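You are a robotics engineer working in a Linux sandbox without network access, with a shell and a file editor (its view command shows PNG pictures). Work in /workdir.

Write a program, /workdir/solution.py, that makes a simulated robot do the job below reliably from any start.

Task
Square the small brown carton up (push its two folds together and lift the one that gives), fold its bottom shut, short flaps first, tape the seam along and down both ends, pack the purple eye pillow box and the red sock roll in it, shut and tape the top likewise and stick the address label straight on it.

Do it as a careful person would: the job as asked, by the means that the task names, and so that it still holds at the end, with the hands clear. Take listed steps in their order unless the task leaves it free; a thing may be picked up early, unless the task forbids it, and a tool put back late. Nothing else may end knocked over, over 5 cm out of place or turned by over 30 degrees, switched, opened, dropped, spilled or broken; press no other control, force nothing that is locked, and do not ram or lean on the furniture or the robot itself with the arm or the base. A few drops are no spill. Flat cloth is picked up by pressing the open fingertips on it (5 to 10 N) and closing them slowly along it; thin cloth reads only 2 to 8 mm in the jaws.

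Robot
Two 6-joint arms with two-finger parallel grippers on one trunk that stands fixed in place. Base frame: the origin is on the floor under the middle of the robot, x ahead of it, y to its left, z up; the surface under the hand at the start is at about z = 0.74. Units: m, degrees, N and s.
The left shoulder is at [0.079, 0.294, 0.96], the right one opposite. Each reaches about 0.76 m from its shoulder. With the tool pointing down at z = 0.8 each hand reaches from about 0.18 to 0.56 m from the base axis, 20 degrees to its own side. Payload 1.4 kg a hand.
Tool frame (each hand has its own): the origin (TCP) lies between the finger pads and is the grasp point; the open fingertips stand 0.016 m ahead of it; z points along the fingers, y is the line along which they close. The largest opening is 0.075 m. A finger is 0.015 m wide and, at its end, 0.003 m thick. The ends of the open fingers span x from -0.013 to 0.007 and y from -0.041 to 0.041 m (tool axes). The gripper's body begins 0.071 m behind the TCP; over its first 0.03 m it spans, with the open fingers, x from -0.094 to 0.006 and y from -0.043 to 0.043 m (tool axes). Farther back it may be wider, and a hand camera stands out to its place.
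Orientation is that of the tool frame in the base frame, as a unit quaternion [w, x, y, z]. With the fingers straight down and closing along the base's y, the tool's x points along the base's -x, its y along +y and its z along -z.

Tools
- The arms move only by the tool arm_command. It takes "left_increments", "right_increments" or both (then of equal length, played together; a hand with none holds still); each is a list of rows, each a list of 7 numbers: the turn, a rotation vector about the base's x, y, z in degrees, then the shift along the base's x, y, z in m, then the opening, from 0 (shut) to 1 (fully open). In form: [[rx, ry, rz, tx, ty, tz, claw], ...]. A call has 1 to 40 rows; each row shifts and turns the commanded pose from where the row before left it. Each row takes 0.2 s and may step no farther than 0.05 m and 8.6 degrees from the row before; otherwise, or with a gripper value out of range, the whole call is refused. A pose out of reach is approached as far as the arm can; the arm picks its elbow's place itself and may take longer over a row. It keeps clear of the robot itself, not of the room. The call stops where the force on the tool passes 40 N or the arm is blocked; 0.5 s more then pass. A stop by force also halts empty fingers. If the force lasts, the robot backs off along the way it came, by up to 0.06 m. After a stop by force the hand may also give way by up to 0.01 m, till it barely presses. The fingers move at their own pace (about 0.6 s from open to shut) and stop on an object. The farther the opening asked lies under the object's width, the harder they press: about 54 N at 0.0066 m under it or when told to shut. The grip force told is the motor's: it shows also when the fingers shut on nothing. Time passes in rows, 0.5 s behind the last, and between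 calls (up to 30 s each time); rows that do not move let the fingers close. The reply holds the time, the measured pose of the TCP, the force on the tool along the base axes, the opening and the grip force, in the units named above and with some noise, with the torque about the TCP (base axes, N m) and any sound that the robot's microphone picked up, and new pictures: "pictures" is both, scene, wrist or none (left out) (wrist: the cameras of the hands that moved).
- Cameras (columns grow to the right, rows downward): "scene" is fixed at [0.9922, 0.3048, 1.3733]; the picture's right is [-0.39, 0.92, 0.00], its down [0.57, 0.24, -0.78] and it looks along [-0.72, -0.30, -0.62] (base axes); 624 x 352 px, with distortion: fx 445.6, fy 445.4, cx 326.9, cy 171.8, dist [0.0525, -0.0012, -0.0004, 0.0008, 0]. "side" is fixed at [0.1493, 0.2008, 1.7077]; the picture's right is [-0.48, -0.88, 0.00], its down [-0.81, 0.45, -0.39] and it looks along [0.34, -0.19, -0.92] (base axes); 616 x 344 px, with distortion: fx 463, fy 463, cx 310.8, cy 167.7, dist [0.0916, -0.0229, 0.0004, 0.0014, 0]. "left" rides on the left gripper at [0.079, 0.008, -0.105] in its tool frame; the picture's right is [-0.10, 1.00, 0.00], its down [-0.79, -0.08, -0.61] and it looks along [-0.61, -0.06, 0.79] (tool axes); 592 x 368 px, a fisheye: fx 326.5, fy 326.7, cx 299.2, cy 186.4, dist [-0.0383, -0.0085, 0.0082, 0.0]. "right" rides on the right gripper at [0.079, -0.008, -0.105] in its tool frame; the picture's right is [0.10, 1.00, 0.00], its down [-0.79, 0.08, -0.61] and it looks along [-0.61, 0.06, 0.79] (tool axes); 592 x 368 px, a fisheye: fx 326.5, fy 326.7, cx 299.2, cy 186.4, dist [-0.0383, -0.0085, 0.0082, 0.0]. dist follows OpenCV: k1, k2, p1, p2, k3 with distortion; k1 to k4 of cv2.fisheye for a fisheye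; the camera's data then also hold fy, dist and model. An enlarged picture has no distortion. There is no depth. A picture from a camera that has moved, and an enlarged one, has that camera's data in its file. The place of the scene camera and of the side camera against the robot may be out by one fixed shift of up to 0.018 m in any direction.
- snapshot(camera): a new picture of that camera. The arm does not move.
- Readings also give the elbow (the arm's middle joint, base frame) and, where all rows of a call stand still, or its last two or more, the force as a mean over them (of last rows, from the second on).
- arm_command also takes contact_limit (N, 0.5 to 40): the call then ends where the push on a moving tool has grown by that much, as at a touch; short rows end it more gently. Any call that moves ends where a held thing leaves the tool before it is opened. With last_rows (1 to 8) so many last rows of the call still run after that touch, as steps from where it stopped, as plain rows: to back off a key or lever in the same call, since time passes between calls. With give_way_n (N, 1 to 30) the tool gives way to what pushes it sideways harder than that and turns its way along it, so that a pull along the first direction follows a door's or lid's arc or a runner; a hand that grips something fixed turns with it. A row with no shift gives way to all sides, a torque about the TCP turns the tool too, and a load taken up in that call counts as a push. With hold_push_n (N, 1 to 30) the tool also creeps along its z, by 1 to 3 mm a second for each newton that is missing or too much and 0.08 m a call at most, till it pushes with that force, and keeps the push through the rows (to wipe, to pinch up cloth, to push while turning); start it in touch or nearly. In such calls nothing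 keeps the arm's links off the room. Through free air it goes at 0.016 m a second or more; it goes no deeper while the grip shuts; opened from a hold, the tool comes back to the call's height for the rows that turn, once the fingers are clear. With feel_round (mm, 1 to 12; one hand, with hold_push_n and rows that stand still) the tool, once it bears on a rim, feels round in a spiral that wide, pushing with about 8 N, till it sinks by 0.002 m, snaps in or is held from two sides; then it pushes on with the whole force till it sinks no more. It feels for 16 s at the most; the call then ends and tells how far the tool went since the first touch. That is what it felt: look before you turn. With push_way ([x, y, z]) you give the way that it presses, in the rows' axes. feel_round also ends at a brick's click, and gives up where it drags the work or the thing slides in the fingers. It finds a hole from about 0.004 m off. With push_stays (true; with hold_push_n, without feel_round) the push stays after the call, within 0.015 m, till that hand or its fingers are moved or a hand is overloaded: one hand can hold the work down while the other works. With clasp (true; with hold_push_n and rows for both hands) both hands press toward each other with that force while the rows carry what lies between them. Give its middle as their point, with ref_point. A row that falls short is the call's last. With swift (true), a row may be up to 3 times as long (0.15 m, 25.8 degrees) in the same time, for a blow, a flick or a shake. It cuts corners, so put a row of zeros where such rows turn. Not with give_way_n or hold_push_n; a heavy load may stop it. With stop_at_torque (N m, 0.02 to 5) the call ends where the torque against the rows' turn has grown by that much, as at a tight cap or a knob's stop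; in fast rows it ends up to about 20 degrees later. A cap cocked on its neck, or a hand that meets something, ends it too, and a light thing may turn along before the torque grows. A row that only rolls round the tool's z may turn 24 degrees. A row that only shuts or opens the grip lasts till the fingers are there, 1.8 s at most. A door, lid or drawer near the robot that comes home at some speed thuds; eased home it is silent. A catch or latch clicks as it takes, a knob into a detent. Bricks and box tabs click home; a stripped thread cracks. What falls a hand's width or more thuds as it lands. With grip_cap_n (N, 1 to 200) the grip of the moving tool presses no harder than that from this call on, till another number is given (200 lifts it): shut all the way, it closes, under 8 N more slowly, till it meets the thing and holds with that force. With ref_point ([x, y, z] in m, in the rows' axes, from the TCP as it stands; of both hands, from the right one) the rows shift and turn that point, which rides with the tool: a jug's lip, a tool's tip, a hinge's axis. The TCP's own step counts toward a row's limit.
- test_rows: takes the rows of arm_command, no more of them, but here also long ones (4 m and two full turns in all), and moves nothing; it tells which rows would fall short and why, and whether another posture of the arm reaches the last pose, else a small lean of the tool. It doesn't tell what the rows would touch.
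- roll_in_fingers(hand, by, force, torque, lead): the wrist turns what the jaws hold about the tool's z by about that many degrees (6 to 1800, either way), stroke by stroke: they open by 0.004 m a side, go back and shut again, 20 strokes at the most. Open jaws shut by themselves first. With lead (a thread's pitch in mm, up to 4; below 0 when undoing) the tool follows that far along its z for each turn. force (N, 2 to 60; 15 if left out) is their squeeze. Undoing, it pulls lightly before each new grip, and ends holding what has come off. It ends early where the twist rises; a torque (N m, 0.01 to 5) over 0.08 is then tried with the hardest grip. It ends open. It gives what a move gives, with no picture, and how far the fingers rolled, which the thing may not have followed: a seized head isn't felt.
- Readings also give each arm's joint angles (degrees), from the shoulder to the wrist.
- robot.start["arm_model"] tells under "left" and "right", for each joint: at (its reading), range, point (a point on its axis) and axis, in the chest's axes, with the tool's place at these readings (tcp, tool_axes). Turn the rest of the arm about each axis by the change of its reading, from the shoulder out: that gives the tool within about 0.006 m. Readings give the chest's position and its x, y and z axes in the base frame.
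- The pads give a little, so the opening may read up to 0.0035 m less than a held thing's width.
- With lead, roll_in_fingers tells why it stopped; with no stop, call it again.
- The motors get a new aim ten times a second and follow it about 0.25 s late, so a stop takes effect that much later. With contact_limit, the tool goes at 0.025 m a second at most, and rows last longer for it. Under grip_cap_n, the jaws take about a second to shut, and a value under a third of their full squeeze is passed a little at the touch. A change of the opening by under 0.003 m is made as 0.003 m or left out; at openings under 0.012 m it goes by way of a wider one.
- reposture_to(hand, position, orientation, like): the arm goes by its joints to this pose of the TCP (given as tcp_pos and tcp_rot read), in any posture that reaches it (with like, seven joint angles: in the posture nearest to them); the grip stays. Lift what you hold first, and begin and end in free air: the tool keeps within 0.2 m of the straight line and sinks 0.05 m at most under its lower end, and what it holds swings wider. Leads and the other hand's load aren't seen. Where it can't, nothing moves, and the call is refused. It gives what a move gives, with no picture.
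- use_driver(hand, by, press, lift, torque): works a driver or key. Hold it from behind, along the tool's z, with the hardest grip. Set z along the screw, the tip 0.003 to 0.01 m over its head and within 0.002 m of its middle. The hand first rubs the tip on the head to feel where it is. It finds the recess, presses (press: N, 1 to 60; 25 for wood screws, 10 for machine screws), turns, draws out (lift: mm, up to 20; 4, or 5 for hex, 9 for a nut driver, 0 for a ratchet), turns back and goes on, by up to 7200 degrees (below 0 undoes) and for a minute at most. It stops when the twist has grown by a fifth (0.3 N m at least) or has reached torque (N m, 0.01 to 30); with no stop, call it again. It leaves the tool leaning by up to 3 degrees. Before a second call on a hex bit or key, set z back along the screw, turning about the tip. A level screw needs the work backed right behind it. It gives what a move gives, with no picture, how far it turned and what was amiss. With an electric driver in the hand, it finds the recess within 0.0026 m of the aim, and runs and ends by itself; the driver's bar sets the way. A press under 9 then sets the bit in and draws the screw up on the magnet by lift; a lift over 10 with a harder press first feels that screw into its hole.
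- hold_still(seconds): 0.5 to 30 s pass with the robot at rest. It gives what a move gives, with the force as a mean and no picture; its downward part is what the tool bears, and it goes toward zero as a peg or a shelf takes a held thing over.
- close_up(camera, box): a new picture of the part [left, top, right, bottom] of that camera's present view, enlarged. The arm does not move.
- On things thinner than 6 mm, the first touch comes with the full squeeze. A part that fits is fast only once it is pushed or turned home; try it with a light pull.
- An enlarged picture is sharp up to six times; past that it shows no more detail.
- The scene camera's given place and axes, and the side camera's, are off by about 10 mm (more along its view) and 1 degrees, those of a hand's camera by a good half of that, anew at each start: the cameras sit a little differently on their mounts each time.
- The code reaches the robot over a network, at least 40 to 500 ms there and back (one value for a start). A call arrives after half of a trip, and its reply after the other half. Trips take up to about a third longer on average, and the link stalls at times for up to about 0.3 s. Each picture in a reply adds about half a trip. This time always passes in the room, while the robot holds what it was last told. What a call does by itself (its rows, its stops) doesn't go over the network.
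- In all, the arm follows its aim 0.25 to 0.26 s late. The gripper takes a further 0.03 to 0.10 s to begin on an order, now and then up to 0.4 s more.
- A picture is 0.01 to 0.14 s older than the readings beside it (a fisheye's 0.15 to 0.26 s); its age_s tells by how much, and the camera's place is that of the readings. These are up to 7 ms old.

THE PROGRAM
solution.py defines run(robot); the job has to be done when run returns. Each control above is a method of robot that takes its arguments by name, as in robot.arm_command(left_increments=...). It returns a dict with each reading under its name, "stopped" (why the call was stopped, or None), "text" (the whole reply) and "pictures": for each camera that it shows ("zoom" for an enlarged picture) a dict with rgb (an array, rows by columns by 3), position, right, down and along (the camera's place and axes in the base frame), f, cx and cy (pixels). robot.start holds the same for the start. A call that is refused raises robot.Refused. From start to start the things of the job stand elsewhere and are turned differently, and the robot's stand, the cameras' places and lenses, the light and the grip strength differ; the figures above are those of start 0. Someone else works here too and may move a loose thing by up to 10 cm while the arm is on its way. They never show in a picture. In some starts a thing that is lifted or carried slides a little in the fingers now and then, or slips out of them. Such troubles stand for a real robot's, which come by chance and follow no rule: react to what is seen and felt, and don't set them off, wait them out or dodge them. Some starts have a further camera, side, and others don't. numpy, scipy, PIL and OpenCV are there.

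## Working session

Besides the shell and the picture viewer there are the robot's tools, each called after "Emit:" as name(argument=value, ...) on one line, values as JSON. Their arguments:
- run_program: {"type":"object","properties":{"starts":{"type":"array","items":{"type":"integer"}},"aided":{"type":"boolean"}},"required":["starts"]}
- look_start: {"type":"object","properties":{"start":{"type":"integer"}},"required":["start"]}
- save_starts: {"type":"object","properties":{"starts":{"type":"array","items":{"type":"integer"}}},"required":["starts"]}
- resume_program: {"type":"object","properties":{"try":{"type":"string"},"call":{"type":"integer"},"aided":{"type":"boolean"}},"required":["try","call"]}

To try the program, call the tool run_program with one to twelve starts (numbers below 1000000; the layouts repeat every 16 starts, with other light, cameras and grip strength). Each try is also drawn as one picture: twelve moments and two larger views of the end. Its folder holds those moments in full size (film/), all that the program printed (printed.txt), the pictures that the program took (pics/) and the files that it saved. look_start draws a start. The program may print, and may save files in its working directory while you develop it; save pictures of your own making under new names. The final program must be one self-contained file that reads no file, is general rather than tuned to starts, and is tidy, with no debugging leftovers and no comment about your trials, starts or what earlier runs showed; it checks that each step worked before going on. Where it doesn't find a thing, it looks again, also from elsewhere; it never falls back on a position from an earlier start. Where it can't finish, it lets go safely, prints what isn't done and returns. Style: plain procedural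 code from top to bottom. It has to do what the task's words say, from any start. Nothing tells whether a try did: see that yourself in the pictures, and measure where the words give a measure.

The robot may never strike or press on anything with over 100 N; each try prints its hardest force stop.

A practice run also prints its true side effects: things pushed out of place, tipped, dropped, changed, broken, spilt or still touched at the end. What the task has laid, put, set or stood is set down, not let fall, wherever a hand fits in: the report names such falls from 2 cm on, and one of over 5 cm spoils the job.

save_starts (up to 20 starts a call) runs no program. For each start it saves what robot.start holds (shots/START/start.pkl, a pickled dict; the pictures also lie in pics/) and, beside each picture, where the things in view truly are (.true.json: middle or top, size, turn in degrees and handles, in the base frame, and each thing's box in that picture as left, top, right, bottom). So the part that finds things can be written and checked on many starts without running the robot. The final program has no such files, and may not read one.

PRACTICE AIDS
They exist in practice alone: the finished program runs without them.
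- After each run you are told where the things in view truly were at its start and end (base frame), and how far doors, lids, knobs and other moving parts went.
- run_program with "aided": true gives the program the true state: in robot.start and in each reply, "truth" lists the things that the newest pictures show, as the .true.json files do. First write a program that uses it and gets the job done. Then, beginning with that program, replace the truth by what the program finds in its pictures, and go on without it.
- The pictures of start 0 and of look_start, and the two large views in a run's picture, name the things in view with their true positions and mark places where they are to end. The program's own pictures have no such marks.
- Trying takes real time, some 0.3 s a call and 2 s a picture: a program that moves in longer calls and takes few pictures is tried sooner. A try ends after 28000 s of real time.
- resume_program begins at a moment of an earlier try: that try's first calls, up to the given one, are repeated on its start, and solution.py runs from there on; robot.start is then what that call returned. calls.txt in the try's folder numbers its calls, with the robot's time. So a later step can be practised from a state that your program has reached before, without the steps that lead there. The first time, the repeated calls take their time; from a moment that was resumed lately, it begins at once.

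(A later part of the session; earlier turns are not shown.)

```bash
cd /workdir; cat dev/c_cam.py dev/d_fit.py dev/e_cal.py
```

```text
# ---------------------------------------------------------------- cameras

def camera_pose(pic):
    u, _, v = np.linalg.svd(np.column_stack([pic["right"], pic["down"], pic["along"]]))
    return pose(u @ v, pic["position"])


def project(pic, T, points):
    """Pixels of base-frame points in a picture whose camera stands at T."""
    p = (np.asarray(points, float) - T[:3, 3]) @ T[:3, :3]
    k = pic.get("dist")
    if pic.get("model") == "fisheye":
        r = np.hypot(p[..., 0], p[..., 1]) + 1e-12
        a = np.arctan2(r, p[..., 2])
        s = a * (1 + k[0] * a ** 2 + k[1] * a ** 4 + k[2] * a ** 6 + k[3] * a ** 8) / r
        x, y = p[..., 0] * s, p[..., 1] * s
    else:
        z = np.maximum(p[..., 2], 1e-3)
        x, y = p[..., 0] / z, p[..., 1] / z
        if k is not None:
            r = np.minimum(x * x + y * y, 2.0)
            s = 1 + k[0] * r + k[1] * r * r + k[4] * r ** 3
            x, y = (x * s + 2 * k[2] * x * y + k[3] * (r + 2 * x * x), y * s + k[2] * (r + 2 * y * y) + 2 * k[3] * x * y)
    return np.stack([pic["f"] * x + pic["cx"], pic.get("fy", pic["f"]) * y + pic["cy"]], -1)


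def rays(pic, T, pixels):
    """Unit directions in the base frame that the pixels look along."""
    pixels = np.asarray(pixels, float)
    x = (pixels[..., 0] - pic["cx"]) / pic["f"]
    y = (pixels[..., 1] - pic["cy"]) / pic.get("fy", pic["f"])
    k = pic.get("dist")
    r = np.hypot(x, y) + 1e-12
    a = r.copy()
    if pic.get("model") == "fisheye":
        for _ in range(8):
            a = r / (1 + k[0] * a ** 2 + k[1] * a ** 4 + k[2] * a ** 6 + k[3] * a ** 8)
    else:
        for _ in range(0 if k is None else 8):
            a = r / (1 + k[0] * a ** 2 + k[1] * a ** 4 + k[4] * a ** 6)
        a = np.arctan(a)
    return np.stack([x / r * np.sin(a), y / r * np.sin(a), np.cos(a)], -1) @ T[:3, :3].T


def on_level(pic, T, pixels, z):
    d = rays(pic, T, pixels)
    return T[:3, 3] + d * ((z - T[2, 3]) / np.minimum(d[..., 2:], -1e-3))


# ---------------------------------------------------------------- shapes, and fitting them to pictures

LENGTH, WIDTH, HEIGHT, BOARD, FLAP = 0.22, 0.15, 0.1015, 0.0035, 0.076


def carton_slabs(T, skew, flaps):
    """The carton's panels as (pose, half size): four walls, four bottom flaps, four top flaps.

    Its frame has x along the length, y from the front wall to the back wall and z from bottom to top.
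    Walls and flaps go front, left, back, right; a flap is open at 0 degrees and shut at 90.
    """
    lean = vec(-math.cos(math.radians(skew)), math.sin(math.radians(skew)), 0) * WIDTH
    a, b = vec(-LENGTH / 2, -WIDTH / 2, 0), vec(LENGTH / 2, -WIDTH / 2, 0)
    corners = [a, b, b + lean, a + lean]
    walls, ends = [], [[], []]
    for k in range(4):
        p, q = corners[k], corners[(k + 1) % 4]
        along, size = unit(q - p), np.linalg.norm(q - p)
        inward = vec(-along[1], along[0], 0)
        middle = (p + q) / 2 - inward * BOARD / 2
        high = HEIGHT / 2 - BOARD * (k % 2)
        walls.append((T @ pose(np.column_stack([along, inward, EZ]), middle), vec(size / 2, BOARD / 2, high)))
        for end, up in enumerate((-EZ, EZ)):
            angle = math.radians(flaps[4 * end + k])
            out = up * math.cos(angle) + inward * math.sin(angle)
            R = np.column_stack([along, np.cross(out, along), out])
            ends[end].append((T @ pose(R, middle + up * high + out * FLAP / 2),
                              vec(size / 2 - (0.005 if k % 2 else 0.001), BOARD / 2, FLAP / 2)))
    return walls + ends[0] + ends[1]


def cast(slabs, origin, directions):
    """Distance to the first slab along each ray (inf where there is none), and the normal there."""
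    depth, normal = np.full(len(directions), np.inf), np.zeros((len(directions), 3))
    for T, half in slabs:
        o, d = (origin - T[:3, 3]) @ T[:3, :3], directions @ T[:3, :3]
        d = np.where(np.abs(d) < 1e-9, 1e-9, d)
        near, far = (-np.sign(d) * half - o) / d, (np.sign(d) * half - o) / d
        face, t = near.argmax(1), near.max(1)
        hit = (t < far.min(1)) & (t > 0) & (t < depth)
        depth[hit] = t[hit]
        normal[hit] = T[:3, :3].T[face[hit]] * -np.sign(d[hit, face[hit]])[:, None]
    return depth, normal


def slab_edges(half, spacing):
    """Points along a slab's edges in its own frame, with the edges' directions."""
    points, ways = [], []
    for k in range(3):
        n = int(2 * half[k] / spacing)
        if n < 2:
            continue
        for s in (-1, 1):
            for t in (-1, 1):
                p = np.zeros((n, 3))
                p[:, k] = (np.arange(n) + 0.5) / n * 2 - 1
                p[:, (k + 1) % 3], p[:, (k + 2) % 3] = s, t
                points.append(p * half)
                ways.append(np.tile(np.eye(3)[k], (n, 1)))
    return np.vstack(points), np.vstack(ways)


def block(xs, ys, zs):
    return list(itertools.product(xs, ys, zs))


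def gripper_parts(width):
    """Corner points of the convex parts of a hand, in its tool frame."""
    parts = []
    for s in (-1, 1):
        y = s * width / 2
        middle = block((-0.056, 0.008), (y, y + s * 0.026), (-0.055,))
        parts.append(block((-0.009, 0.007), (y, y + s * 0.003), (0.016,)) + middle)
        parts.append(middle + block((-0.094, 0.008), (y, y + s * 0.028), (-0.065, -0.075)))
    side = max(0.045, width / 2 + 0.028)
    parts.append(block((-0.094, 0.008), (-side, side), (-0.068, -0.1)))
    parts.append(block((-0.085, -0.012), (-0.032, 0.032), (-0.1, -0.2)))
    parts.append(block((-0.012, 0.102), (-0.014, 0.014), (-0.106, -0.136)))
    return [np.array(p) for p in parts]


def hull_mask(pic, C, parts):
    """The pixels that convex parts, given by their corners in the base frame, cover."""
    mask = np.zeros(pic["rgb"].shape[:2], np.uint8)
    t = np.linspace(0, 1, 5)[:, None, None, None]
    for p in parts:
        p = (p[:, None] * t + p[None] * (1 - t)).reshape(-1, 3)
        p = p[(p - C[:3, 3]) @ C[:3, 2] > 0.012]
        if len(p) > 2:
            cv2.fillConvexPoly(mask, cv2.convexHull(np.clip(project(pic, C, p), -5000, 5000).astype(np.int32)), 1)
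    return mask


def grow(mask, n):
    return cv2.dilate(mask.astype(np.uint8), cv2.getStructuringElement(cv2.MORPH_ELLIPSE, (2 * n + 1, 2 * n + 1))) > 0


def tint(rgb):
    """Logarithms of red over green and of blue over green, which shade hardly changes."""
    v = np.log(np.asarray(rgb, np.float32) + 6)
    return np.stack([v[..., 0] - v[..., 1], v[..., 2] - v[..., 1]], -1)


def sample(image, pixels):
    pixels = np.asarray(pixels, np.float32)
    flat = pixels.reshape(-1, 2)
    flat = np.vstack([flat, np.zeros((-len(flat) % 512, 2), np.float32)]).reshape(-1, 512, 2)
    out = cv2.remap(image, flat[..., 0], flat[..., 1], cv2.INTER_LINEAR, borderMode=cv2.BORDER_REPLICATE)
    return out.reshape(-1, *image.shape[2:])[:pixels.size // 2].reshape(pixels.shape[:-1] + image.shape[2:])


def find_edges(view, C, slabs, reach, inner=False, only=None):
    """Pairs points on the visible edges of the slabs, or of only one, with the edges that the picture shows near them."""
    pic, eye = view["pic"], C[:3, 3]
    parts = [slab_edges(half, 0.01) for _, half in slabs]
    index = np.concatenate([np.full(len(p), k) for k, (p, _) in enumerate(parts)])
    local = np.vstack([p for p, _ in parts])
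    world = np.vstack([apply(T, p) for (T, _), (p, _) in zip(slabs, parts)])
    way = np.vstack([w @ T[:3, :3].T for (T, _), (_, w) in zip(slabs, parts)])
    at = project(pic, C, world)
    along = project(pic, C, world + 0.001 * way) - at
    along /= np.linalg.norm(along, axis=1, keepdims=True) + 1e-9
    normal = along[:, ::-1] * (1, -1)
    far = np.linalg.norm(world - eye, axis=1)
    rows, columns = pic["rgb"].shape[:2]
    keep = ((world - eye) @ C[:3, 2] > 0.02) & (at > 3).all(1) & (at < (columns - 4, rows - 4)).all(1)
    keep &= only is None or index == only
    keep[keep] = cast(slabs, eye, (world - eye)[keep] / far[keep, None])[0] > far[keep] - 0.001
    index, local, at, along, normal, far = (v[keep] for v in (index, local, at, along, normal, far))
    if not len(at):
        return None
    (d0, n0), (d1, n1) = (cast(slabs, eye, rays(pic, C, at + s * 0.7 * normal)) for s in (-1, 1))
    normal[np.isinf(d0)] *= -1
    outline = np.isinf(d0) != np.isinf(d1)
    outline &= np.isinf(cast(slabs, eye, rays(pic, C, at + 4 * normal))[0])
    keep = outline.copy()
    if inner:
        (d2, n2), (d3, n3) = (cast(slabs, eye, rays(pic, C, at + s * 5 * normal)) for s in (-1, 1))
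        both = np.isfinite(d0) & np.isfinite(d1) & np.isfinite(d2) & np.isfinite(d3)
        with np.errstate(invalid="ignore"):
            keep |= both & ((np.abs(d0 - d1) > 0.012) | (((n0 * n1).sum(1) < 0.8) & ((n2 * n3).sum(1) < 0.8)))
    index, local, at, along, normal, far, outline = (v[keep] for v in (index, local, at, along, normal, far, outline))
    if not len(at):
        return None
    steps = np.arange(-reach - 3, reach + 4)
    grid = (at[:, None, None] + normal[:, None, None] * steps[None, :, None, None]
            + along[:, None, None] * np.arange(-2, 3)[None, None, :, None])
    colour, like, hidden = (sample(view[k], grid).mean(2) for k in ("tone", "like", "hidden"))
    hidden = np.maximum(hidden, ((grid < 0) | (grid > (columns - 1, rows - 1))).any((2, 3)))
    change = np.linalg.norm(colour[:, 2:] - colour[:, :-2], axis=2)
    strong = change[:, 2:-2]
    peak = (strong >= change[:, 1:-3]) & (strong >= change[:, 3:-1])
    inside, outside = like[:, :-6], like[:, 6:]
    worth = np.where(outline[:, None], np.clip(inside - outside, 0.03, 1) * inside, 0.5 * np.minimum(inside, outside))
    seen = (hidden[:, :-6] < 0.1) & (hidden[:, 6:] < 0.1) & (hidden[:, 3:-3] < 0.1)
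    score = np.minimum(strong / 0.12, 1) * worth * peak * seen * np.exp(-0.5 * (steps[3:-3] / reach) ** 2)
    best, n = score.argmax(1), np.arange(len(at))
    a, b, c = (change[n, best + k] for k in (1, 2, 3))
    offset = steps[3:-3][best] + np.clip(0.5 * (a - c) / np.minimum(a - 2 * b + c, -1e-6), -0.5, 0.5)
    weight = score[n, best]
    return dict(index=index, local=local, normal=normal, found=at + normal * offset[:, None], offset=offset,
                weight=np.where(weight > 0.08, np.sqrt(weight), 0), outline=outline, open=seen[:, reach])


def edge_misses(view, C, slabs, edges):
    T = np.array([T for T, _ in slabs])[edges["index"]]
    world = np.einsum("nij,nj->ni", T[:, :3, :3], edges["local"]) + T[:, :3, 3]
    return ((project(view["pic"], C, world) - edges["found"]) * edges["normal"]).sum(1)


def fit_edges(views, model, x0, spread, reaches=(24, 16, 10, 6, 4, 3), inner=False, centre=None):
    """Moves the numbers x, each within about its spread, till model(x) lies on the pictures' edges.

    model(x) gives the slabs and each view's camera pose. Returns x and the share of edges that agree.
    """
    x, spread = np.array(x0, float), np.array(spread, float)
    centre = x.copy() if centre is None else np.array(centre, float)
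    for reach in reaches:
        slabs, cameras = model(x)
        found = [find_edges(v, C, slabs, reach, inner and reach <= 6) for v, C in zip(views, cameras)]
        if all(e is None for e in found):
            return x, 0.0
        weight, outline, shown = (np.concatenate([e[k] for e in found if e]) for k in ("weight", "outline", "open"))

        def misses(x):
            slabs, cameras = model(x)
            return np.concatenate([edge_misses(v, C, slabs, e) for v, C, e in zip(views, cameras, found) if e])
        r = misses(x)
        J = np.column_stack([(misses(x + 0.01 * d) - r) / 0.01 for d in np.diag(spread)])
        u, step = (x - centre) / spread, np.zeros(len(x))
        for scale in np.geomspace(reach, max(0.8, reach / 5), 8):
            w = weight ** 2 / (1 + ((r + J @ step) / scale) ** 2) ** 2 / max(1.5, reach / 4) ** 2
            step = -np.linalg.solve((J.T * w) @ J + np.eye(len(x)), (J.T * w) @ r + u)
        x += step * spread
    agree = (np.abs(misses(x)) < 2) & (weight > 0)
    return x, (agree & outline & shown).sum() / max(20, (outline & shown).sum())


# ---------------------------------------------------------------- pictures, and what the arms truly do

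USUAL = np.r_[0, 0.8, 0, 0, 0, 0, 0, -1, np.zeros(10)]
SPREAD = np.r_[1.5, 1.5, 1.5, 3.5, 2, 2, 0.5, 0.4, 0.5, 10, 6, 6, 0.5, 0.5, 0.5, 5, 5, 15]
FINGERTIPS = np.array([(0.0054, -0.0397, 0.0142), (0.0054, 0.0397, 0.0142)])


def mount(hand, errors):
    """The hand camera's pose in the tool frame."""
    s = SIGN[hand]
    u, _, v = np.linalg.svd([[-0.0975 * s, -0.7868, -0.6094], [0.9952, -0.0773 * s, -0.0593 * s], [0, -0.6122, 0.7907]])
    return pose(u @ v, (0.079, 0.0078 * s, -0.105)) @ pose(rot(np.radians(errors[12:15])), errors[15:] / 1000)


def box_corners(slab):
    return apply(slab[0], np.array([(x, y, z) for x in (-1, 1) for y in (-1, 1) for z in (-1, 1)]) * slab[1])


def make_view(hand, pic, widths, other):
    """A hand camera's picture with its true pose, how much each pixel looks like card, and what the arms hide."""
    rgb = pic["rgb"]
    q = joints_for(hand, camera_pose(pic) @ inv(mount(hand, np.zeros(18))))[0]
    T = true_links(hand, q)[-1]
    C = T @ mount(hand, S["errors"][hand])
    smooth = cv2.GaussianBlur(rgb, (0, 0), 1)
    view = dict(widths=widths, other=other, hand=hand, pic=pic, q=q, T=T, C=C, tint=tint(smooth), tone=np.log(rgb.astype(np.float32) + 25))
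    parts = [apply(T, p) for p in gripper_parts(widths[hand])[:5]]
    parts += [apply(other[6], p) for p in gripper_parts(widths[OTHER[hand]])]
    parts += [box_corners((other[3] @ pose(np.eye(3), (0.04, 0, 0.02)), vec(0.075, 0.04, 0.06))),
              box_corners((other[2] @ pose(np.eye(3), (0.12, 0, 0.05)), vec(0.16, 0.04, 0.045)))]
    view["arms"] = hull_mask(pic, C, parts)
    view["hidden"] = grow(view["arms"], 20).astype(np.float32)
    if hand in S["brown"]:
        rate_card(view)
    return view


def rate_card(view):
    off = (view["tint"] - S["brown"][view["hand"]]) / (0.085, 0.13)
    view["like"] = np.exp(-0.5 * (off ** 2).sum(2)).astype(np.float32)
    grey = (view["like"] < 0.1) & (off[..., 0] > -5.5) & (off[..., 0] < 0) & (view["pic"]["rgb"].max(2) < 125)
    slack = 8 if S["errors"][view["hand"]][15:].any() else 22
    view["hidden"] = grow(grow(view["arms"], slack) & grey | (cv2.erode(view["arms"], np.ones((2 * slack, 2 * slack))) > 0), 3).astype(np.float32)


def look(hand):
    pic = S["robot"].snapshot(camera=hand)["pictures"][hand]
    other = true_links(OTHER[hand], read_joints(S["reply"], OTHER[hand]))
    return make_view(hand, pic, {h: S["reply"][h + "_grip_width"] for h in SIGN}, other)


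def watch(hand, target, far, steep=55, turned=0):
    """Takes a picture of the target from about this far, this steeply, and this far round from the arm's own side."""
    toward = math.degrees(math.atan2(target[1] - 0.3 * SIGN[hand], target[0] - 0.06))
    claw, S["claw"][hand] = S["claw"][hand], 1.0
    options = []
    for d, rise, swing, roll in itertools.product((0, -0.04, 0.04), (0, -10, 10), (0, -20, 20, -40, 40), (0, -25, 25)):
        ahead = turn(EZ, toward + turned + swing) @ EX
        z = turn(np.cross(EZ, ahead), steep + rise) @ ahead
        C = pose(turn(z, roll) @ aim(z, np.cross(EZ, ahead)) @ turn(EX, -13), np.asarray(target) - (far + d) * z)
        options.append((abs(d) * 4 + abs(rise) / 60 + abs(swing) / 100 + abs(roll) / 150, C @ inv(mount(hand, S["errors"][hand]))))
    best = (-1, None)
    for cost, T in sorted(options, key=lambda o: o[0]):
        q, margin = joints(hand, T)
        if min(1, (margin - 4) / 10) - cost > best[0]:
            rating = min(1, (margin - 4) / 10, (clearance(hand, q) - 0.015) / 0.025)
            best = max(best, (rating - cost if rating > 0 else -1, T), key=lambda b: b[0])
    S["claw"][hand] = claw
    if best[1] is None:
        raise Trouble(f"the {hand} hand finds no place to look from")
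    travel(hand, best[1], 1.0)
    return look(hand)


def level_map(view, image, z, cell=0.004):
    """The picture laid on a level plane, on a grid that starts at (0.1, -0.8); and where it shows anything."""
    x, y = np.meshgrid(np.arange(0.1, 0.9, cell), np.arange(-0.8, 0.8, cell), indexing="ij")
    points = np.stack([x, y, np.full_like(x, z)], -1)
    at = project(view["pic"], view["C"], points)
    shown = (at > 1).all(2) & (at < np.array(image.shape[1::-1]) - 2).all(2) & (sample(view["hidden"], at) < 0.5)
    return sample(image.astype(np.float32), at), shown


def best_rectangle(score, size, yaws, rim=0.03, cell=0.004):
    """Middle and turn of the rectangle that has the most score within and the least round it."""
    n = int((math.hypot(*size) / 2 + rim) / cell) + 1
    x, y = np.meshgrid(*[np.arange(-n, n + 1) * cell] * 2, indexing="ij")
    best = (-np.inf,)
    for yaw in yaws:
        c, s = math.cos(math.radians(yaw)), math.sin(math.radians(yaw))
        out = np.maximum(np.abs(c * x + s * y) - size[0] / 2, np.abs(c * y - s * x) - size[1] / 2)
        kernel = ((out < 0) * 2.0 - (out < rim)) / (out < 0).sum()
        total = cv2.filter2D(score.astype(np.float32), -1, kernel.astype(np.float32), borderType=cv2.BORDER_CONSTANT)
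        i, j = np.unravel_index(total.argmax(), total.shape)
        best = max(best, (total[i, j], 0.1 + i * cell, -0.8 + j * cell, yaw))
    return best


def flat_pose(x, y, yaw):
    """The frame of the flat carton whose outline has its middle at x, y."""
    R = turn(EZ, yaw) @ np.column_stack([EY, EZ, EX])
    return pose(R, vec(x, y, TABLE + BOARD + WIDTH / 2) + R[:, 0] * WIDTH / 2)


def green_of(view):
    t = view["tint"]
    return (t[..., 0] < S["brown"].get(view["hand"], (0.3,))[0] - 0.55) & (t[..., 1] < 0.05) & (view["pic"]["rgb"][..., 1] > 35)


def find_flat_carton(views):
    """Learns the card's colour from what lies on the green mat, and finds the flat carton roughly."""
    total, count = 0, 0
    for view in views:
        green, shown = level_map(view, green_of(view), TABLE)
        green = cv2.morphologyEx(((green > 0.5) & shown).astype(np.uint8), cv2.MORPH_OPEN, np.ones((2, 2)))
        green[:25], green[160:], green[:, :110], green[:, 300:] = 0, 0, 0, 0
        if green.sum() < 300:
            continue
        within = cv2.fillConvexPoly(np.zeros_like(green), cv2.convexHull(cv2.findNonZero(green)), 1) > 0
        colour = level_map(view, view["tint"], TABLE)[0][within & shown & ~grow(green, 3)]
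        S["brown"][view["hand"]] = np.median(colour[colour[:, 0] - colour[:, 1] > np.median(colour[:, 0] - colour[:, 1]) - 0.05], 0)
        rate_card(view)
        like, shown = level_map(view, view["like"] * (view["like"] > 0.4), TABLE + 0.01)
        total = total + np.where(grow(within, 16), like - 0.3, -0.1) * shown
        count = count + shown
    if len(S["brown"]) < 2:
        return None
    found = best_rectangle(total / np.maximum(count, 1), (HEIGHT + 2 * FLAP, LENGTH + WIDTH), range(-45, 46, 3))
    return found[1:] if found[0] > 0.25 else None


def find_mat(views):
    """The middle of the green mat that the work is done on."""
    total, count = 0, 0
    for view in views:
        green, shown = level_map(view, green_of(view), TABLE)
        shown &= level_map(view, view["like"], TABLE)[0] < 0.3
        total, count = total + (green - 0.4) * shown, count + shown
    return vec(*best_rectangle(total / np.maximum(count, 1), (0.32, 0.44), [0], 0.02)[1:3])


def see_fingertips(hand, views):
    """The open fingertips' pixels, from the mean of pictures with changing backgrounds."""
    mean = np.mean([v["pic"]["rgb"][..., :2].mean(2) for v in views], 0).astype(np.float32)
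    tips = []
    for u, v in project(views[0]["pic"], mount(hand, np.zeros(18)), FINGERTIPS).astype(int):
        window = mean[v - 55:v + 65, u - 55:u + 55]
        limit = (np.percentile(window[-25:], 15) + np.median(window[:55])) / 2
        dark = (cv2.resize(window, None, fx=4, fy=4, interpolation=cv2.INTER_CUBIC) < limit).astype(np.uint8)
        _, labels, boxes, _ = cv2.connectedComponentsWithStats(cv2.morphologyEx(dark, cv2.MORPH_OPEN, np.ones((5, 5))))
        k = np.bincount(labels[-1][labels[-1] > 0]).argmax()
        top = boxes[k, 1]
        tips.append((u - 55.5 + (np.flatnonzero(labels[top + 6] == k).mean() + 0.5) / 4, v - 55.5 + top / 4))
    return np.array(tips)


def camera_on(view, slabs, reaches):
    """Where the camera must be for the slabs to lie on the picture, and how firmly that is known."""
    def camera(x):
        return view["C"] @ pose(rot(x[:3]), x[3:])
    x, share = fit_edges([view], lambda x: (slabs, [camera(x)]), np.zeros(6), [0.06] * 3 + [0.015] * 3, reaches)
    C = camera(x)
    edges = find_edges(view, C, slabs, 3)
    if share < 0.5:
        return None
    edges = {k: v[(edges["weight"] > 0) & (np.abs(edges["offset"]) < 1.5)] for k, v in edges.items()}
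    r = edge_misses(view, C, slabs, edges)
    J = np.column_stack([(edge_misses(view, C @ pose(rot(d[:3]), d[3:]), slabs, edges) - r) / 1e-5 for d in np.eye(6) * 1e-5])
    doubt = np.linalg.inv(J.T @ J / 8 + np.eye(6)) + np.diag([0.002] * 3 + [0.0007] * 3) ** 2
    return C, np.linalg.cholesky(np.linalg.inv(doubt)).T


def solve_errors(views, tips, place, doubt=(0.03, 0.03, 5)):
    """Fits both arms' errors and the flat carton's place to the cameras' poses against the carton."""
    views = [v for v in views if v.get("against")]

    def misses(x):
        errors = {"left": USUAL + x[:18] * SPREAD, "right": USUAL + x[18:36] * SPREAD}
        carton = flat_pose(*(place + x[36:] * doubt))
        out = [x]
        for v in views:
            e = errors[v["hand"]]
            E = inv(carton @ v["against"][0]) @ true_links(v["hand"], v["q"], e)[-1] @ mount(v["hand"], e)
            r = v["against"][1] @ np.r_[unrot(E[:3, :3]), E[:3, 3]]
            out.append(r / (1 + r @ r / 30) ** 0.25)
        for h, (pic, pixels) in tips.items():
            out.append((project(pic, mount(h, errors[h]), FINGERTIPS) - pixels).ravel() / 0.7)
        return np.concatenate(out)
    x = least_squares(misses, np.zeros(39), ftol=1e-4).x
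    S["errors"] = {"left": USUAL + x[:18] * SPREAD, "right": USUAL + x[18:36] * SPREAD}
    S["goal"] = {h: true_links(h, joints_for(h, S["told"][h])[0] - S["lead"][h] - STICK * S["drag"][h])[-1] for h in SIGN}
    return place + x[36:] * doubt


def viewpoints(hand, target, count, chance):
    """Tool poses in widely differing postures whose camera has the target in the upper middle of its picture."""
    found = []
    while len(found) < 60:
        q = chance.uniform((-15, -25, 35, 0, 35, -105), (70, 65, 150, 82, 145, 105))
        T = links(hand, q)[-1]
        d = apply(inv(T @ mount(hand, np.zeros(18))), target)
        far = np.linalg.norm(d)
        if (0.29 < far < 0.42 and abs(d[0]) < 0.2 * far and -0.33 * far < d[1] < -0.12 * far and d[2] > 0
                and T[2, 3] > 0.88 and SIGN[hand] * T[1, 3] > -0.12 and clearance(hand, q) > 0.04):
            found.append(q)
    chosen = [joints(hand, S["goal"][hand])[0]]
    for _ in range(count):
        chosen.append(max(found, key=lambda q: min(np.linalg.norm((q - c) * (1, 1, 1, 1, 1, 0.4)) for c in chosen)))
    order = [chosen.pop(0)]
    while chosen:
        order.append(chosen.pop(int(np.argmin([np.abs((q - order[-1]) * (1, 1, 1, 1, 1, 0.6)).max() for q in chosen]))))
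    return order[1:]


def rest_pose(hand):
    return links(hand, vec(-25, -25, 125, 55, 90, 0))[-1]


def calibrate(given=None):
    """Looks at the flat carton from many postures to learn each arm's errors; returns the carton's place."""
    S["things"]["leaflet"] = [(pose(turn(EY, 18), (0.645, 0.02, 0.87)), vec(0.04, 0.35, 0.15))]
    S["things"]["clutter"] = [(pose(np.eye(3), (0.5, 0, TABLE)), vec(0.3, 0.8, 0.08))]
    views = []
    for hand, q in (("left", (25, -20, 110, 70, 95, 25)), ("right", (25, -20, 110, 70, 95, 25))):
        travel(hand, links(hand, vec(*q))[-1], 1.0)
    views = [look(hand) for hand in SIGN]
    place = find_flat_carton(views)
    if place is None:
        raise Trouble("the flat carton is not to be seen")
    place, doubt = np.array(place), (0.03, 0.03, 5)
    if given is not None:
        place, doubt = np.array(given), (0.0003, 0.0003, 0.3)
    chance, tips = np.random.default_rng(1), {}

    def measure(view, reaches):
        carton = flat_pose(*place)
        view["C"] = true_links(view["hand"], view["q"])[-1] @ mount(view["hand"], S["errors"][view["hand"]])
        seen = camera_on(view, carton_slabs(carton, 2, [0] * 8), reaches)
        view["against"] = seen and (inv(carton) @ seen[0], seen[1])

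    for view in views:
        measure(view, (48, 36, 24, 16, 10, 6, 4, 3))
    for hand in SIGN:
        travel(OTHER[hand], rest_pose(OTHER[hand]))
        for k, q in enumerate(viewpoints(hand, vec(*place[:2], TABLE), 7, chance)):
            if k in (0, 2, 4):
                place = solve_errors(views, tips, place, doubt)
            travel(hand, true_links(hand, q)[-1])
            views.append(look(hand))
            measure(views[-1], (40, 28, 16, 10, 6, 4, 3))
        own = [v for v in views if v["hand"] == hand]
        tips[hand] = own[0]["pic"], see_fingertips(hand, own)
    place = solve_errors(views, tips, place, doubt)
    for view in views:
        measure(view, (10, 6, 4, 3))
    place = solve_errors(views, tips, place, doubt)
    S["views"] = views
    for view in views:
        view["C"] = true_links(view["hand"], view["q"])[-1] @ mount(view["hand"], S["errors"][view["hand"]])
    S["mat"] = find_mat(views)
    note_carton(flat_pose(*place), 2, np.zeros(8))
    if min(sum(bool(v["against"]) for v in views if v["hand"] == h) for h in SIGN) < 5:
        raise Trouble("the hands' cameras do not show the carton well enough")
    return place
```

```bash
cd /workdir; cat dev/e_find.py dev/f_bits.py
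```

```text
# ---------------------------------------------------------------- finding the loose things
# Each thing's frame has x along its length and z up. The gun's x runs from the handle to the roller,
# the label's from its free end to its far end.

def brick(*half):
    return block(*[(-h, h) for h in half])


def disc(x, y, radius, zs):
    return [(x + radius * math.cos(a), y + radius * math.sin(a), z) for a in np.arange(16) * math.pi / 8 for z in zs]


SHAPES = dict(box=[("purple", brick(0.0625, 0.026, 0.018)), ("light", block((-0.038, 0.038), (-0.017, 0.017), (0.018,)))],
              sock=[("wool", brick(0.058, 0.013, 0.008) + brick(0.047, 0.026, 0.009) + brick(0.047, 0.015, 0.02)),
                    ("light", block((-0.02, 0.02), (-0.022, 0.022), (0.018,)))],
              gun=[("red", block((-0.153, -0.029), (-0.029, -0.004), (-0.014, 0.014))),
                   ("orange", disc(0.0355, 0.009, 0.0545, (-0.023, 0.025))), ("red", disc(0.0355, 0.009, 0.037, (0.027,)))],
              label=[("dark", block((-0.033, 0.085), (-0.06, 0.06), (-0.075, -0.001))), ("light", block((-0.057, 0.057), (-0.038, 0.038), (0,)))])
BULK = dict(box=[((0, 0, 0), (0.0625, 0.026, 0.018))], sock=[((0, 0, 0), (0.058, 0.026, 0.02))],
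            gun=[((0.0355, 0.009, 0), (0.05, 0.05, 0.029)), ((-0.09, -0.0165, 0), (0.063, 0.014, 0.016)), ((0.12, -0.04, 0), (0.033, 0.022, 0.027))],
            label=[((0.026, 0, -0.038), (0.059, 0.06, 0.037)), ((0, 0, 0), (0.057, 0.038, 0.001))])
HANDS = dict(gun="right", sock="right", box="left", label="left")
LEVELS = dict(box=0.018, sock=0.02, gun=0.029, label=0.075)


def colours(view):
    """For each colour of the things, how much each pixel speaks for it or against it; 0 where the arms hide it."""
    if "colours" not in view:
        red, blue = (view["tint"] - S["brown"][view["hand"]]).transpose(2, 0, 1)
        bright = cv2.GaussianBlur(view["pic"]["rgb"], (0, 0), 0.7).max(2).astype(np.float32)
        grey = np.minimum(0.2 - np.abs(red + 0.22), 0.25 - np.abs(blue - 0.35)) / 0.05
        dark = np.minimum((0.53 - bright / np.percentile(bright[view["hidden"] == 0], 75)) / 0.08, grey)
        found = dict(purple=np.minimum((blue - 0.55) / 0.12, (0.22 - np.abs(red)) / 0.06), red=(red - 0.38) / 0.15,
                     orange=np.minimum((-0.22 - blue) / 0.12, (0.55 - red) / 0.1), dark=dark)
        found["light"] = -0.5 * np.clip(np.max(list(found.values()), 0), 0, 1)
        found.update(card=np.maximum(4 * view["like"] - 1.2, found["orange"]), paper=1 - 4 * view["like"], wool=found["red"])
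        view["colours"] = {name: np.clip(c, -0.6, 1) * (1 - view["hidden"]) for name, c in found.items()}
    return view["colours"]


def paint(outlines, size):
    """For each pixel, one more than the number of the last outline that covers it."""
    canvas = np.zeros(size[::-1], np.uint8)
    for k, outline in outlines:
        cv2.fillConvexPoly(canvas, cv2.convexHull((outline * 16).astype(np.int32)), k + 1, shift=4)
    return canvas


def likeness(views, parts, T=np.eye(4)):
    """How much the pixels speak for convex parts at T, how many of their coloured ones show, and how many they have."""
    total = np.zeros(3)
    for view in views:
        outlines = [np.clip(project(view["pic"], view["C"], apply(T, points)), -200, 800) for _, points in parts]
        low = np.vstack(outlines).min(0).astype(int) - 1
        names = list(dict.fromkeys(colour for colour, _ in parts))
        canvas = paint([(names.index(colour), o - low) for (colour, _), o in zip(parts, outlines)], np.vstack(outlines).max(0).astype(int) + 2 - low)
        (u, v), (rows, columns) = np.maximum(low, 0), view["hidden"].shape
        within = canvas[v - low[1]:max(0, rows - low[1]), u - low[0]:max(0, columns - low[0])]
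        window = np.s_[v:v + within.shape[0], u:u + within.shape[1]]
        for k, colour in enumerate(names, 1):
            total[0] += colours(view)[colour][window][within == k].sum()
            if colour != "light":
                total[1:] += (1 - view["hidden"][window][within == k]).sum(), np.count_nonzero(canvas == k)
    return total


def shows(views, parts, T, least=0.35):
    speaks, shown, covered = likeness(views, parts, T)
    S["why"] = "%.2f/%.2f" % (speaks / max(shown, 1), shown / max(covered, 1))  # dev
    return speaks > least * shown and shown > 0.3 * covered


def climb(worth, x, steps, halvings):
    """Moves the numbers x to where they are worth the most, in ever smaller steps."""
    x, best = np.array(x, float), worth(x)
    for k in range(halvings):
        moves = [s * d / 2 ** k for d in np.diag(steps) for s in (1, -1)]
        for _ in range(12):
            last = best
            for d in moves:
                value = worth(x + d)
                if value > best:
                    x, best = x + d, value
            if best == last:
                break
    return best, x


def spot(views, name, near=None):
    """The pose of a thing that lies on the table, within 0.14 m of near if that is given; None where it does not show."""
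    z = TABLE + LEVELS[name]
    x, y = np.meshgrid(np.arange(0.1, 0.9, 0.004), np.arange(-0.8, 0.8, 0.004), indexing="ij")
    possible = (x > S["mat"][0] - 0.2) & (x < 0.78) & (np.abs(y - S["mat"][1]) < 0.6)
    if near is not None:
        possible &= np.hypot(x - near[0, 3], y - near[1, 3]) < 0.14
    for view in views:
        gun = [apply(S["items"]["gun"], points) for _, points in SHAPES["gun"] if "gun" in S["items"]]
        colours(view)["wool"] = colours(view)["red"] * ~grow(hull_mask(view["pic"], view["C"], gun), 6)
    maps = []
    for colour, points in SHAPES[name]:
        laid = [level_map(view, colours(view)[colour], z + 0.7 * np.max(points, 0)[2]) for view in views]
        maps.append((sum(c * shown for c, shown in laid) / np.maximum(sum(shown for _, shown in laid), 1)).astype(np.float32))
    starts = []
    for yaw in range(-90, 90 if name in ("box", "sock") else 270, 12):
        canvas = paint(enumerate((np.array(points) @ turn(EZ, yaw).T)[:, 1::-1] / 0.004 + 40 for _, points in SHAPES[name]), (81, 81))
        total = possible * sum(cv2.filter2D(m, -1, (canvas == k).astype(np.float32)) for k, m in enumerate(maps, 1))
        starts.append((x.flat[total.argmax()], y.flat[total.argmax()], yaw))

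    def placed(p):
        return pose(turn(EZ, p[2]), (p[0], p[1], z))

    def worth(p):
        return likeness(views, SHAPES[name], placed(p))[0]

    rough = max((climb(worth, p, (0.008, 0.008, 6), 1) for p in sorted(starts, key=worth)[-5:]), key=lambda found: found[0])
    T = placed(climb(worth, rough[1], (0.004, 0.004, 3), 4)[1])
    return T if shows(views, SHAPES[name], T) else None


def bulk(name, T):
    return [(T @ pose(np.eye(3), centre), vec(*half)) for centre, half in BULK[name]]


def note_item(name, T):
    S["items"][name], S["things"][name] = T, bulk(name, T)


def search(names):
    """Looks over the table, from more and more places, till these things are found."""
    for hand in SIGN:
        wanted, views = [name for name in names if HANDS[name] == hand], []
        for k, (x, y, turned) in enumerate(((-0.09, 0.3, 0), (0.04, 0.4, 20), (-0.1, 0.45, -20), (0.05, 0.22, 0), (-0.08, 0.08, 0), (0.12, 0.4, -25))):
            if not wanted:
                break
            try:
                views.append(watch(hand, vec(S["mat"][0] + x, S["mat"][1] + SIGN[hand] * y, TABLE), 0.4, 60, SIGN[hand] * turned))
            except Trouble:
                continue
            for name in list(wanted) if k else []:
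                T = spot(views, name)
                if T is not None:
                    note_item(name, T)
                    wanted.remove(name)
        if wanted:
            raise Trouble(f"the {wanted[0]} is not to be seen")


def locate(name):
    """Takes a close look at a thing, following it where it no longer lies as it was last seen."""
    for k, turned in enumerate((0, 30, -30, 0, 30, -30)):
        near = S["items"][name]
        target = apply(near, dict(gun=(-0.02, 0, 0)).get(name, (0, 0, 0)))
        T = spot([watch(HANDS[name], target, 0.27 + 0.05 * (name == "gun") + 0.04 * (k % 3), 62, turned)], name, near)
        if T is not None:
            note_item(name, T)
            tell_item(name)  # dev
            if np.linalg.norm((T - near)[:3, 3]) < 0.025:
                return T
        elif k in (1, 3):
            search([name])
    raise Trouble(f"the {name} is not to be seen well")


def survey():
    """Notes the leaflet that stands behind the mat, what may lie behind that, and the things of the job."""
    x, y = S["mat"]
    S["things"]["leaflet"] = [(pose(turn(EY, 20), (x + 0.235, y + 0.05, 0.873)), vec(0.012, 0.28, 0.145))]
    search(list(HANDS))
    behind = max(x + 0.27, max(box_corners(slab)[:, 0].max() for name in HANDS for slab in S["things"][name]) + 0.02)
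    S["things"]["clutter"] = [(pose(np.eye(3), (behind + 0.15, y, TABLE)), vec(0.15, 0.7, 0.15))]


def flap_contrast(view, slabs, k):
    """How clearly the picture shows card that ends at the three free edges of a flap."""
    (T, half), eye, t, total = slabs[4 + k], view["C"][:3, 3], np.linspace(-0.9, 0.9, 18)[:, None], 0
    for way, out in ((EX, EZ), (EZ, EX), (EZ, -EX)):
        points = apply(T, (t * way + out) * half)
        at, inner = (project(view["pic"], view["C"], p) for p in (points, points - 0.005 * T[:3, :3] @ out))
        along = np.gradient(at, axis=0)
        length = np.linalg.norm(along, axis=1)
        normal = along[:, ::-1] * (1, -1) / length[:, None]
        normal *= np.sign(((at - inner) * normal).sum(1))[:, None]
        far = np.linalg.norm(points - eye, axis=1)
        shown = cast(slabs[:4 + k] + slabs[5 + k:], eye, (points - eye) / far[:, None])[0] > far - 0.002
        shown &= (at > 4).all(1) & (at < np.array(view["hidden"].shape[::-1]) - 5).all(1) & (sample(view["hidden"], at) < 0.1)
        if shown.sum() > 3:
            tones = np.array([sample(view["tone"], at + d * normal)[shown].mean(0) for d in (-3, -1.5, 0, 1.5, 3)])
            step = np.linalg.norm(tones[2:] - tones[:-2], axis=1).max()
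            card = sample(view["like"], at - 4 * normal)[shown].mean()
            total += (min(step, 0.5) * min(1, 2 * card) - 0.1) * length[shown].sum()
    return total


def fit_carton(views, guesses, loose, free):
    """The guess that suits the pictures best, the carton's pose, skew and flaps, and whether they show it clearly."""
    skew, flaps = S["carton"]["skew"], S["carton"]["flaps"].copy()

    def placed(T, x):
        centre = T[:3, 3] * (1, 1, 0)
        return pose(turn(EZ, x[2]), centre + (x[0], x[1], 0)) @ shifted(T, -centre), x[3] if loose else skew, flaps

    def panels(T, x):
        return [("card", box_corners(slab)) for slab in carton_slabs(*placed(T, x))]

    def contrast(k, angle):
        flaps[k] = angle
        slabs = carton_slabs(*placed(guesses[best], x))
        return sum(flap_contrast(view, slabs, k) for view in views)

    found = [climb(lambda x: likeness(views, panels(T, x))[0], (0, 0, 0, skew), (0.02, 0.02, 6, 12), 3) for T in guesses]
    best = int(np.argmax([worth for worth, _ in found]))
    x = found[best][1]
    for reaches in ((10, 6, 4), (6, 4, 3)):
        for k in free:
            flaps[k] = max(range(-6, 136 if k % 2 else 94, 3), key=lambda angle: contrast(k, angle))
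        x, share = fit_edges(views, lambda x: (carton_slabs(*placed(guesses[best], x)), [v["C"] for v in views]), x, (0.01, 0.01, 4, 6), reaches)
    S["share"] = share  # dev
    return best, placed(guesses[best], x), shows(views, panels(guesses[best], x), np.eye(4), 0.5) * share


def see_carton(*guesses, loose=False, free=()):
    """Looks at the carton with both hands and notes how it lies; returns which guess was right.

    A guess is a pose of the carton, which may be off by a shift and a turn on the table.
    A loose carton may be skewed, and the free flaps may stand at any angle.
    """
    for turned in (0, 25, -25, 10):
        target = middle() + 0.01 * EZ
        S["views"] = [watch(hand, target, 0.38, 55, SIGN[hand] * turned) for hand in SIGN]
        best, state, clear = fit_carton(S["views"], guesses or [S["carton"]["T"]], loose, free)
        if clear > 0.25:
            note_carton(*state)
        tell_carton(S["views"], clear, target)  # dev
        if clear > 0.5 and np.linalg.norm((middle() - target)[:2]) < 0.06:
            return best
    raise Trouble("the carton does not lie as it should")


# ---------------------------------------------------------------- taking things and putting them down

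ROLLER = vec(0.141, -0.0495, 0)
BAR = np.array([(x, 0, 0, 0.03) for x in (-0.042, -0.014, 0.014, 0.042)])
BALLS = dict(box=BAR, sock=BAR, gun=np.array(
    [(0.0355 + 0.03 * math.cos(a), 0.009 + 0.03 * math.sin(a), 0, 0.033) for a in np.arange(6) * math.pi / 3]
    + [(0.1, -0.025, 0, 0.03), (0.141, -0.0495, 0.012, 0.016), (0.141, -0.0495, -0.012, 0.016)]
    + [(x, -0.0165, 0, 0.02) for x in np.arange(-0.14, -0.02, 0.025)]))
HANDLE = [("red", block((-0.153, -0.029), (-0.0275, -0.0075), (-0.014, 0.014)))]
JAWS = dict(box=(1.0, 0.051, 12), sock=(1.0, 0.047, 12), gun=(0.8, 0.022, 200))


def ease(hand, poses, skip=("carton", "table", "arm")):
    """How comfortably an arm follows these poses: below 0 it cannot, 1 is ample."""
    found = [joints(hand, T) for T in poses]
    margin = min(m for _, m in found)
    jump = max([np.abs(a[0] - b[0]).max() for a, b in zip(found, found[1:])], default=0)
    if margin < 4 or jump > 70:
        return min(margin - 4, 70 - jump) / 20 - 1
    return min((margin - 4) / 20, (min(clearance(hand, q, skip) for q, _ in found) - 0.005) / 0.02, 1) + margin / 1000


def balls_at(name, T):
    return np.c_[apply(T, BALLS[name][:, :3]), BALLS[name][:, 3]]


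def gun_grip(side, lean, along=-0.045):
    """The tool's pose in the gun's frame, with the camera towards the roller (side 1) or away from it."""
    return pose(aim(turn(EY, -lean) @ -EZ, side * EX), (along, -0.0165, -0.007))


def bar_grip(end, tilt, offset=0.0):
    """The tool's pose in the frame of the box or the sock roll."""
    return pose(turn(EZ, 90 - 90 * end), (0, 0, 0)) @ at_tip(turn(EY, tilt) @ aim(-EZ, EX), (offset, 0, -0.002), vec(0, 0, 0.016))


def best_grip(name, places, grips=None):
    """The grip that suits a thing best at all these places, with its rating."""
    hand = HANDS[name]
    if grips is None and name == "gun":
        grips = [gun_grip(-1, lean, -0.055) for lean in (20, 5, 35)]
    elif grips is None:
        grips = [bar_grip(end, tilt) for tilt in (0, 15, -15, 30, -30) for end in (1, -1)]
    claw, S["claw"][hand] = S["claw"][hand], JAWS[name][0]
    rated = [(min(ease(hand, [G @ K, backed(G @ K, 0.07)], ("table", "arm", name)) for G in places) - n / 100, K) for n, K in enumerate(grips)]
    S["claw"][hand] = claw
    return max(rated, key=lambda r: r[0])


def hold(name, K):
    """Notes that a hand holds a thing with this grip."""
    hand = HANDS[name]
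    S["things"].pop(name, None)
    S["held"][hand], S["load"][hand] = (name, K), balls_at(name, inv(K))
    S["weight"][hand] = apply(inv(K), (0.025, 0, -0.005)), 4.5 * EZ * (name == "gun")


def unload(hand):
    S["held"][hand], S["load"][hand], S["weight"][hand] = None, None, (TIP, np.zeros(3))


def holds(name):
    return 0.6 < S["reply"][HANDS[name] + "_grip_width"] / JAWS[name][1] < 1.35


def shift_seen(name, view, G):
    """How far from G, along its own axes, a picture from close by shows a thing; far off where it does not show."""
    parts = SHAPES[name] if name != "gun" else SHAPES["gun"][1:] + HANDLE * int((inv(G) @ view["T"])[0, 0] < 0)
    x = climb(lambda x: likeness([view], parts, G @ pose(np.eye(3), (*x, 0)))[0], np.zeros(2), (0.012, 0.008), 5)[1]
    seen = shows([view], parts, G @ pose(np.eye(3), (*x, 0)), 0.2)
    tell_shift(name, view, G, x)  # dev
    return vec(*x, 0) if seen else np.ones(3)


def unmoved(name):
    return np.linalg.norm(shift_seen(name, look(HANDS[name]), S["items"][name])) < 0.014


def shift_held(name, K):
    """How far from its place for this grip the hand's camera sees the box or the sock roll, or the hub of the gun."""
    view = look(HANDS[name])
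    G = view["T"] @ inv(K)
    if name != "gun":
        return shift_seen(name, view, G) * EX
    if K[0, 0] < 0:
        return np.zeros(3)
    return climb(lambda d: likeness([view], SHAPES["gun"][2:], G @ pose(np.eye(3), d))[0], np.zeros(3), (0.004, 0.002, 0.004), 4)[1] * (1, 0, 1)


def check_grip(name, most):
    """Sees whether the held thing has slid between the jaws, and notes and returns the grip as it is now."""
    K = S["held"][HANDS[name]][1]
    slid = shift_held(name, K) - S["first shift"]
    print("  slid", name, (slid * 1000).round(1), S["reply"][HANDS[name] + "_grip_width"])  # dev
    if holds(name) and np.linalg.norm(slid) < 0.06:
        hold(name, shifted(K, -slid))
    if not holds(name) or np.linalg.norm(slid) > most:
        raise Trouble(f"the {name} has slipped in the fingers")
    return shifted(K, -slid)


def take(name, choose):
    """Picks a thing up from the table with the grip that choose() gives after its rating; returns that choice."""
    hand, (claw, _, force) = HANDS[name], JAWS[name]
    for _ in range(5):
        G = locate(name)
        choice = choose()
        rating, K = choice[:2]
        if rating < -0.3:
            raise Trouble(f"the {name} cannot be gripped where it lies")
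        travel(hand, backed(G @ K, 0.07), claw, exact=True)
        if not unmoved(name):
            continue
        move({hand: G @ K}, step=0.012)
        if unmoved(name):
            settle({hand: G @ K})
            move({}, {hand: 0.0}, wait=6, grip_cap_n=force)
            S["first shift"] = shift_held(name, K)
            print(f"took {name} {rating:.2f}", S["reply"][hand + "_grip_width"], (S["first shift"] * 1000).round(1))  # dev
            if holds(name) and np.linalg.norm(S["first shift"]) < 0.014:
                hold(name, K)
                move({hand: shifted(G @ K, 0.06 * EZ)}, step=0.012)
                return choice
            move({}, {hand: claw}, wait=3, grip_cap_n=200)
        move({hand: backed(G @ K, 0.07)})
    raise Trouble(f"the {name} does not stay in the hand")


def put(name, G):
    """Sets the held thing down on the table at G."""
    hand = HANDS[name]
    T = G @ S["held"][hand][1]
    travel(hand, shifted(T, 0.05 * EZ), exact=True)
    if not holds(name):
        raise Trouble(f"the {name} is no longer in the hand")
    move({hand: shifted(T, 0.003 * EZ)}, step=0.01)
    unload(hand)
    move({hand: T}, wait=1)
    move({}, {hand: JAWS[name][0]}, wait=3, grip_cap_n=200)
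    note_item(name, G)
    move({hand: backed(T, 0.07)})


def spot_rating(name, G, needed):
    """How well a thing lies at G: on the table, clear of the room that is needed, and easy to take again."""
    balls = balls_at(name, G)
    bearing = balls[:9]
    free = min(room(balls, needed + [s for other, thing in S["things"].items() if other not in (name, "carton") for s in thing]),
               bearing[:, 0].min() - (S["mat"][0] - 0.185), 0.61 - np.abs(bearing[:, 1] - S["mat"][1]).max())
    if free < 0:
        return free - 1
    grips = [gun_grip(1, 15)] if name == "gun" else [bar_grip(end, tilt) for tilt in (15, -15) for end in (1, -1)]
    return min(free / 0.03, best_grip(name, [G], grips)[0], 1)


def free_spot(name, needed):
    """The best place for a thing that is in the way, or for the gun to lie turned for the grip that tapes."""
    A, best = S["items"][name], (0, None)
    yaws = (50, 65, 80, 95, 110) if name == "gun" else heading(turn(EZ, 90) @ A[:3, :3]) + vec(0, 30, -30, 60, -60, 90)
    for x, y, yaw in itertools.product(np.arange(0.26, 0.64, 0.025), np.arange(0.22, 0.6, 0.025) * SIGN[HANDS[name]], yaws):
        G = pose(turn(EZ, yaw), (x, y, A[2, 3]))
        if name != "gun" and G[:3, 0] @ A[:3, 0] < 0:
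            G = turn_about(G, 180)
        cost = 0.6 * gap(A, G)[0] + gap(A, G)[1] / 900
        rating = min(spot_rating(name, G, needed), 0.8) if 0.8 - cost > best[0] else 0
        if rating - cost > best[0]:
            best = max(best, (min(rating, best_grip(name, [A, G])[0] + 0.2) - cost, G), key=lambda b: b[0])
    print("  spot", name, round(best[0], 2), best[1] is not None and (best[1][:2, 3].round(3), round(yaw_of(best[1]))))  # dev
    if best[1] is None:
        raise Trouble(f"there is no free place for the {name}")
    return best[1]


def carry(name, G):
    take(name, lambda: best_grip(name, [S["items"][name], G]))
    put(name, G)
```

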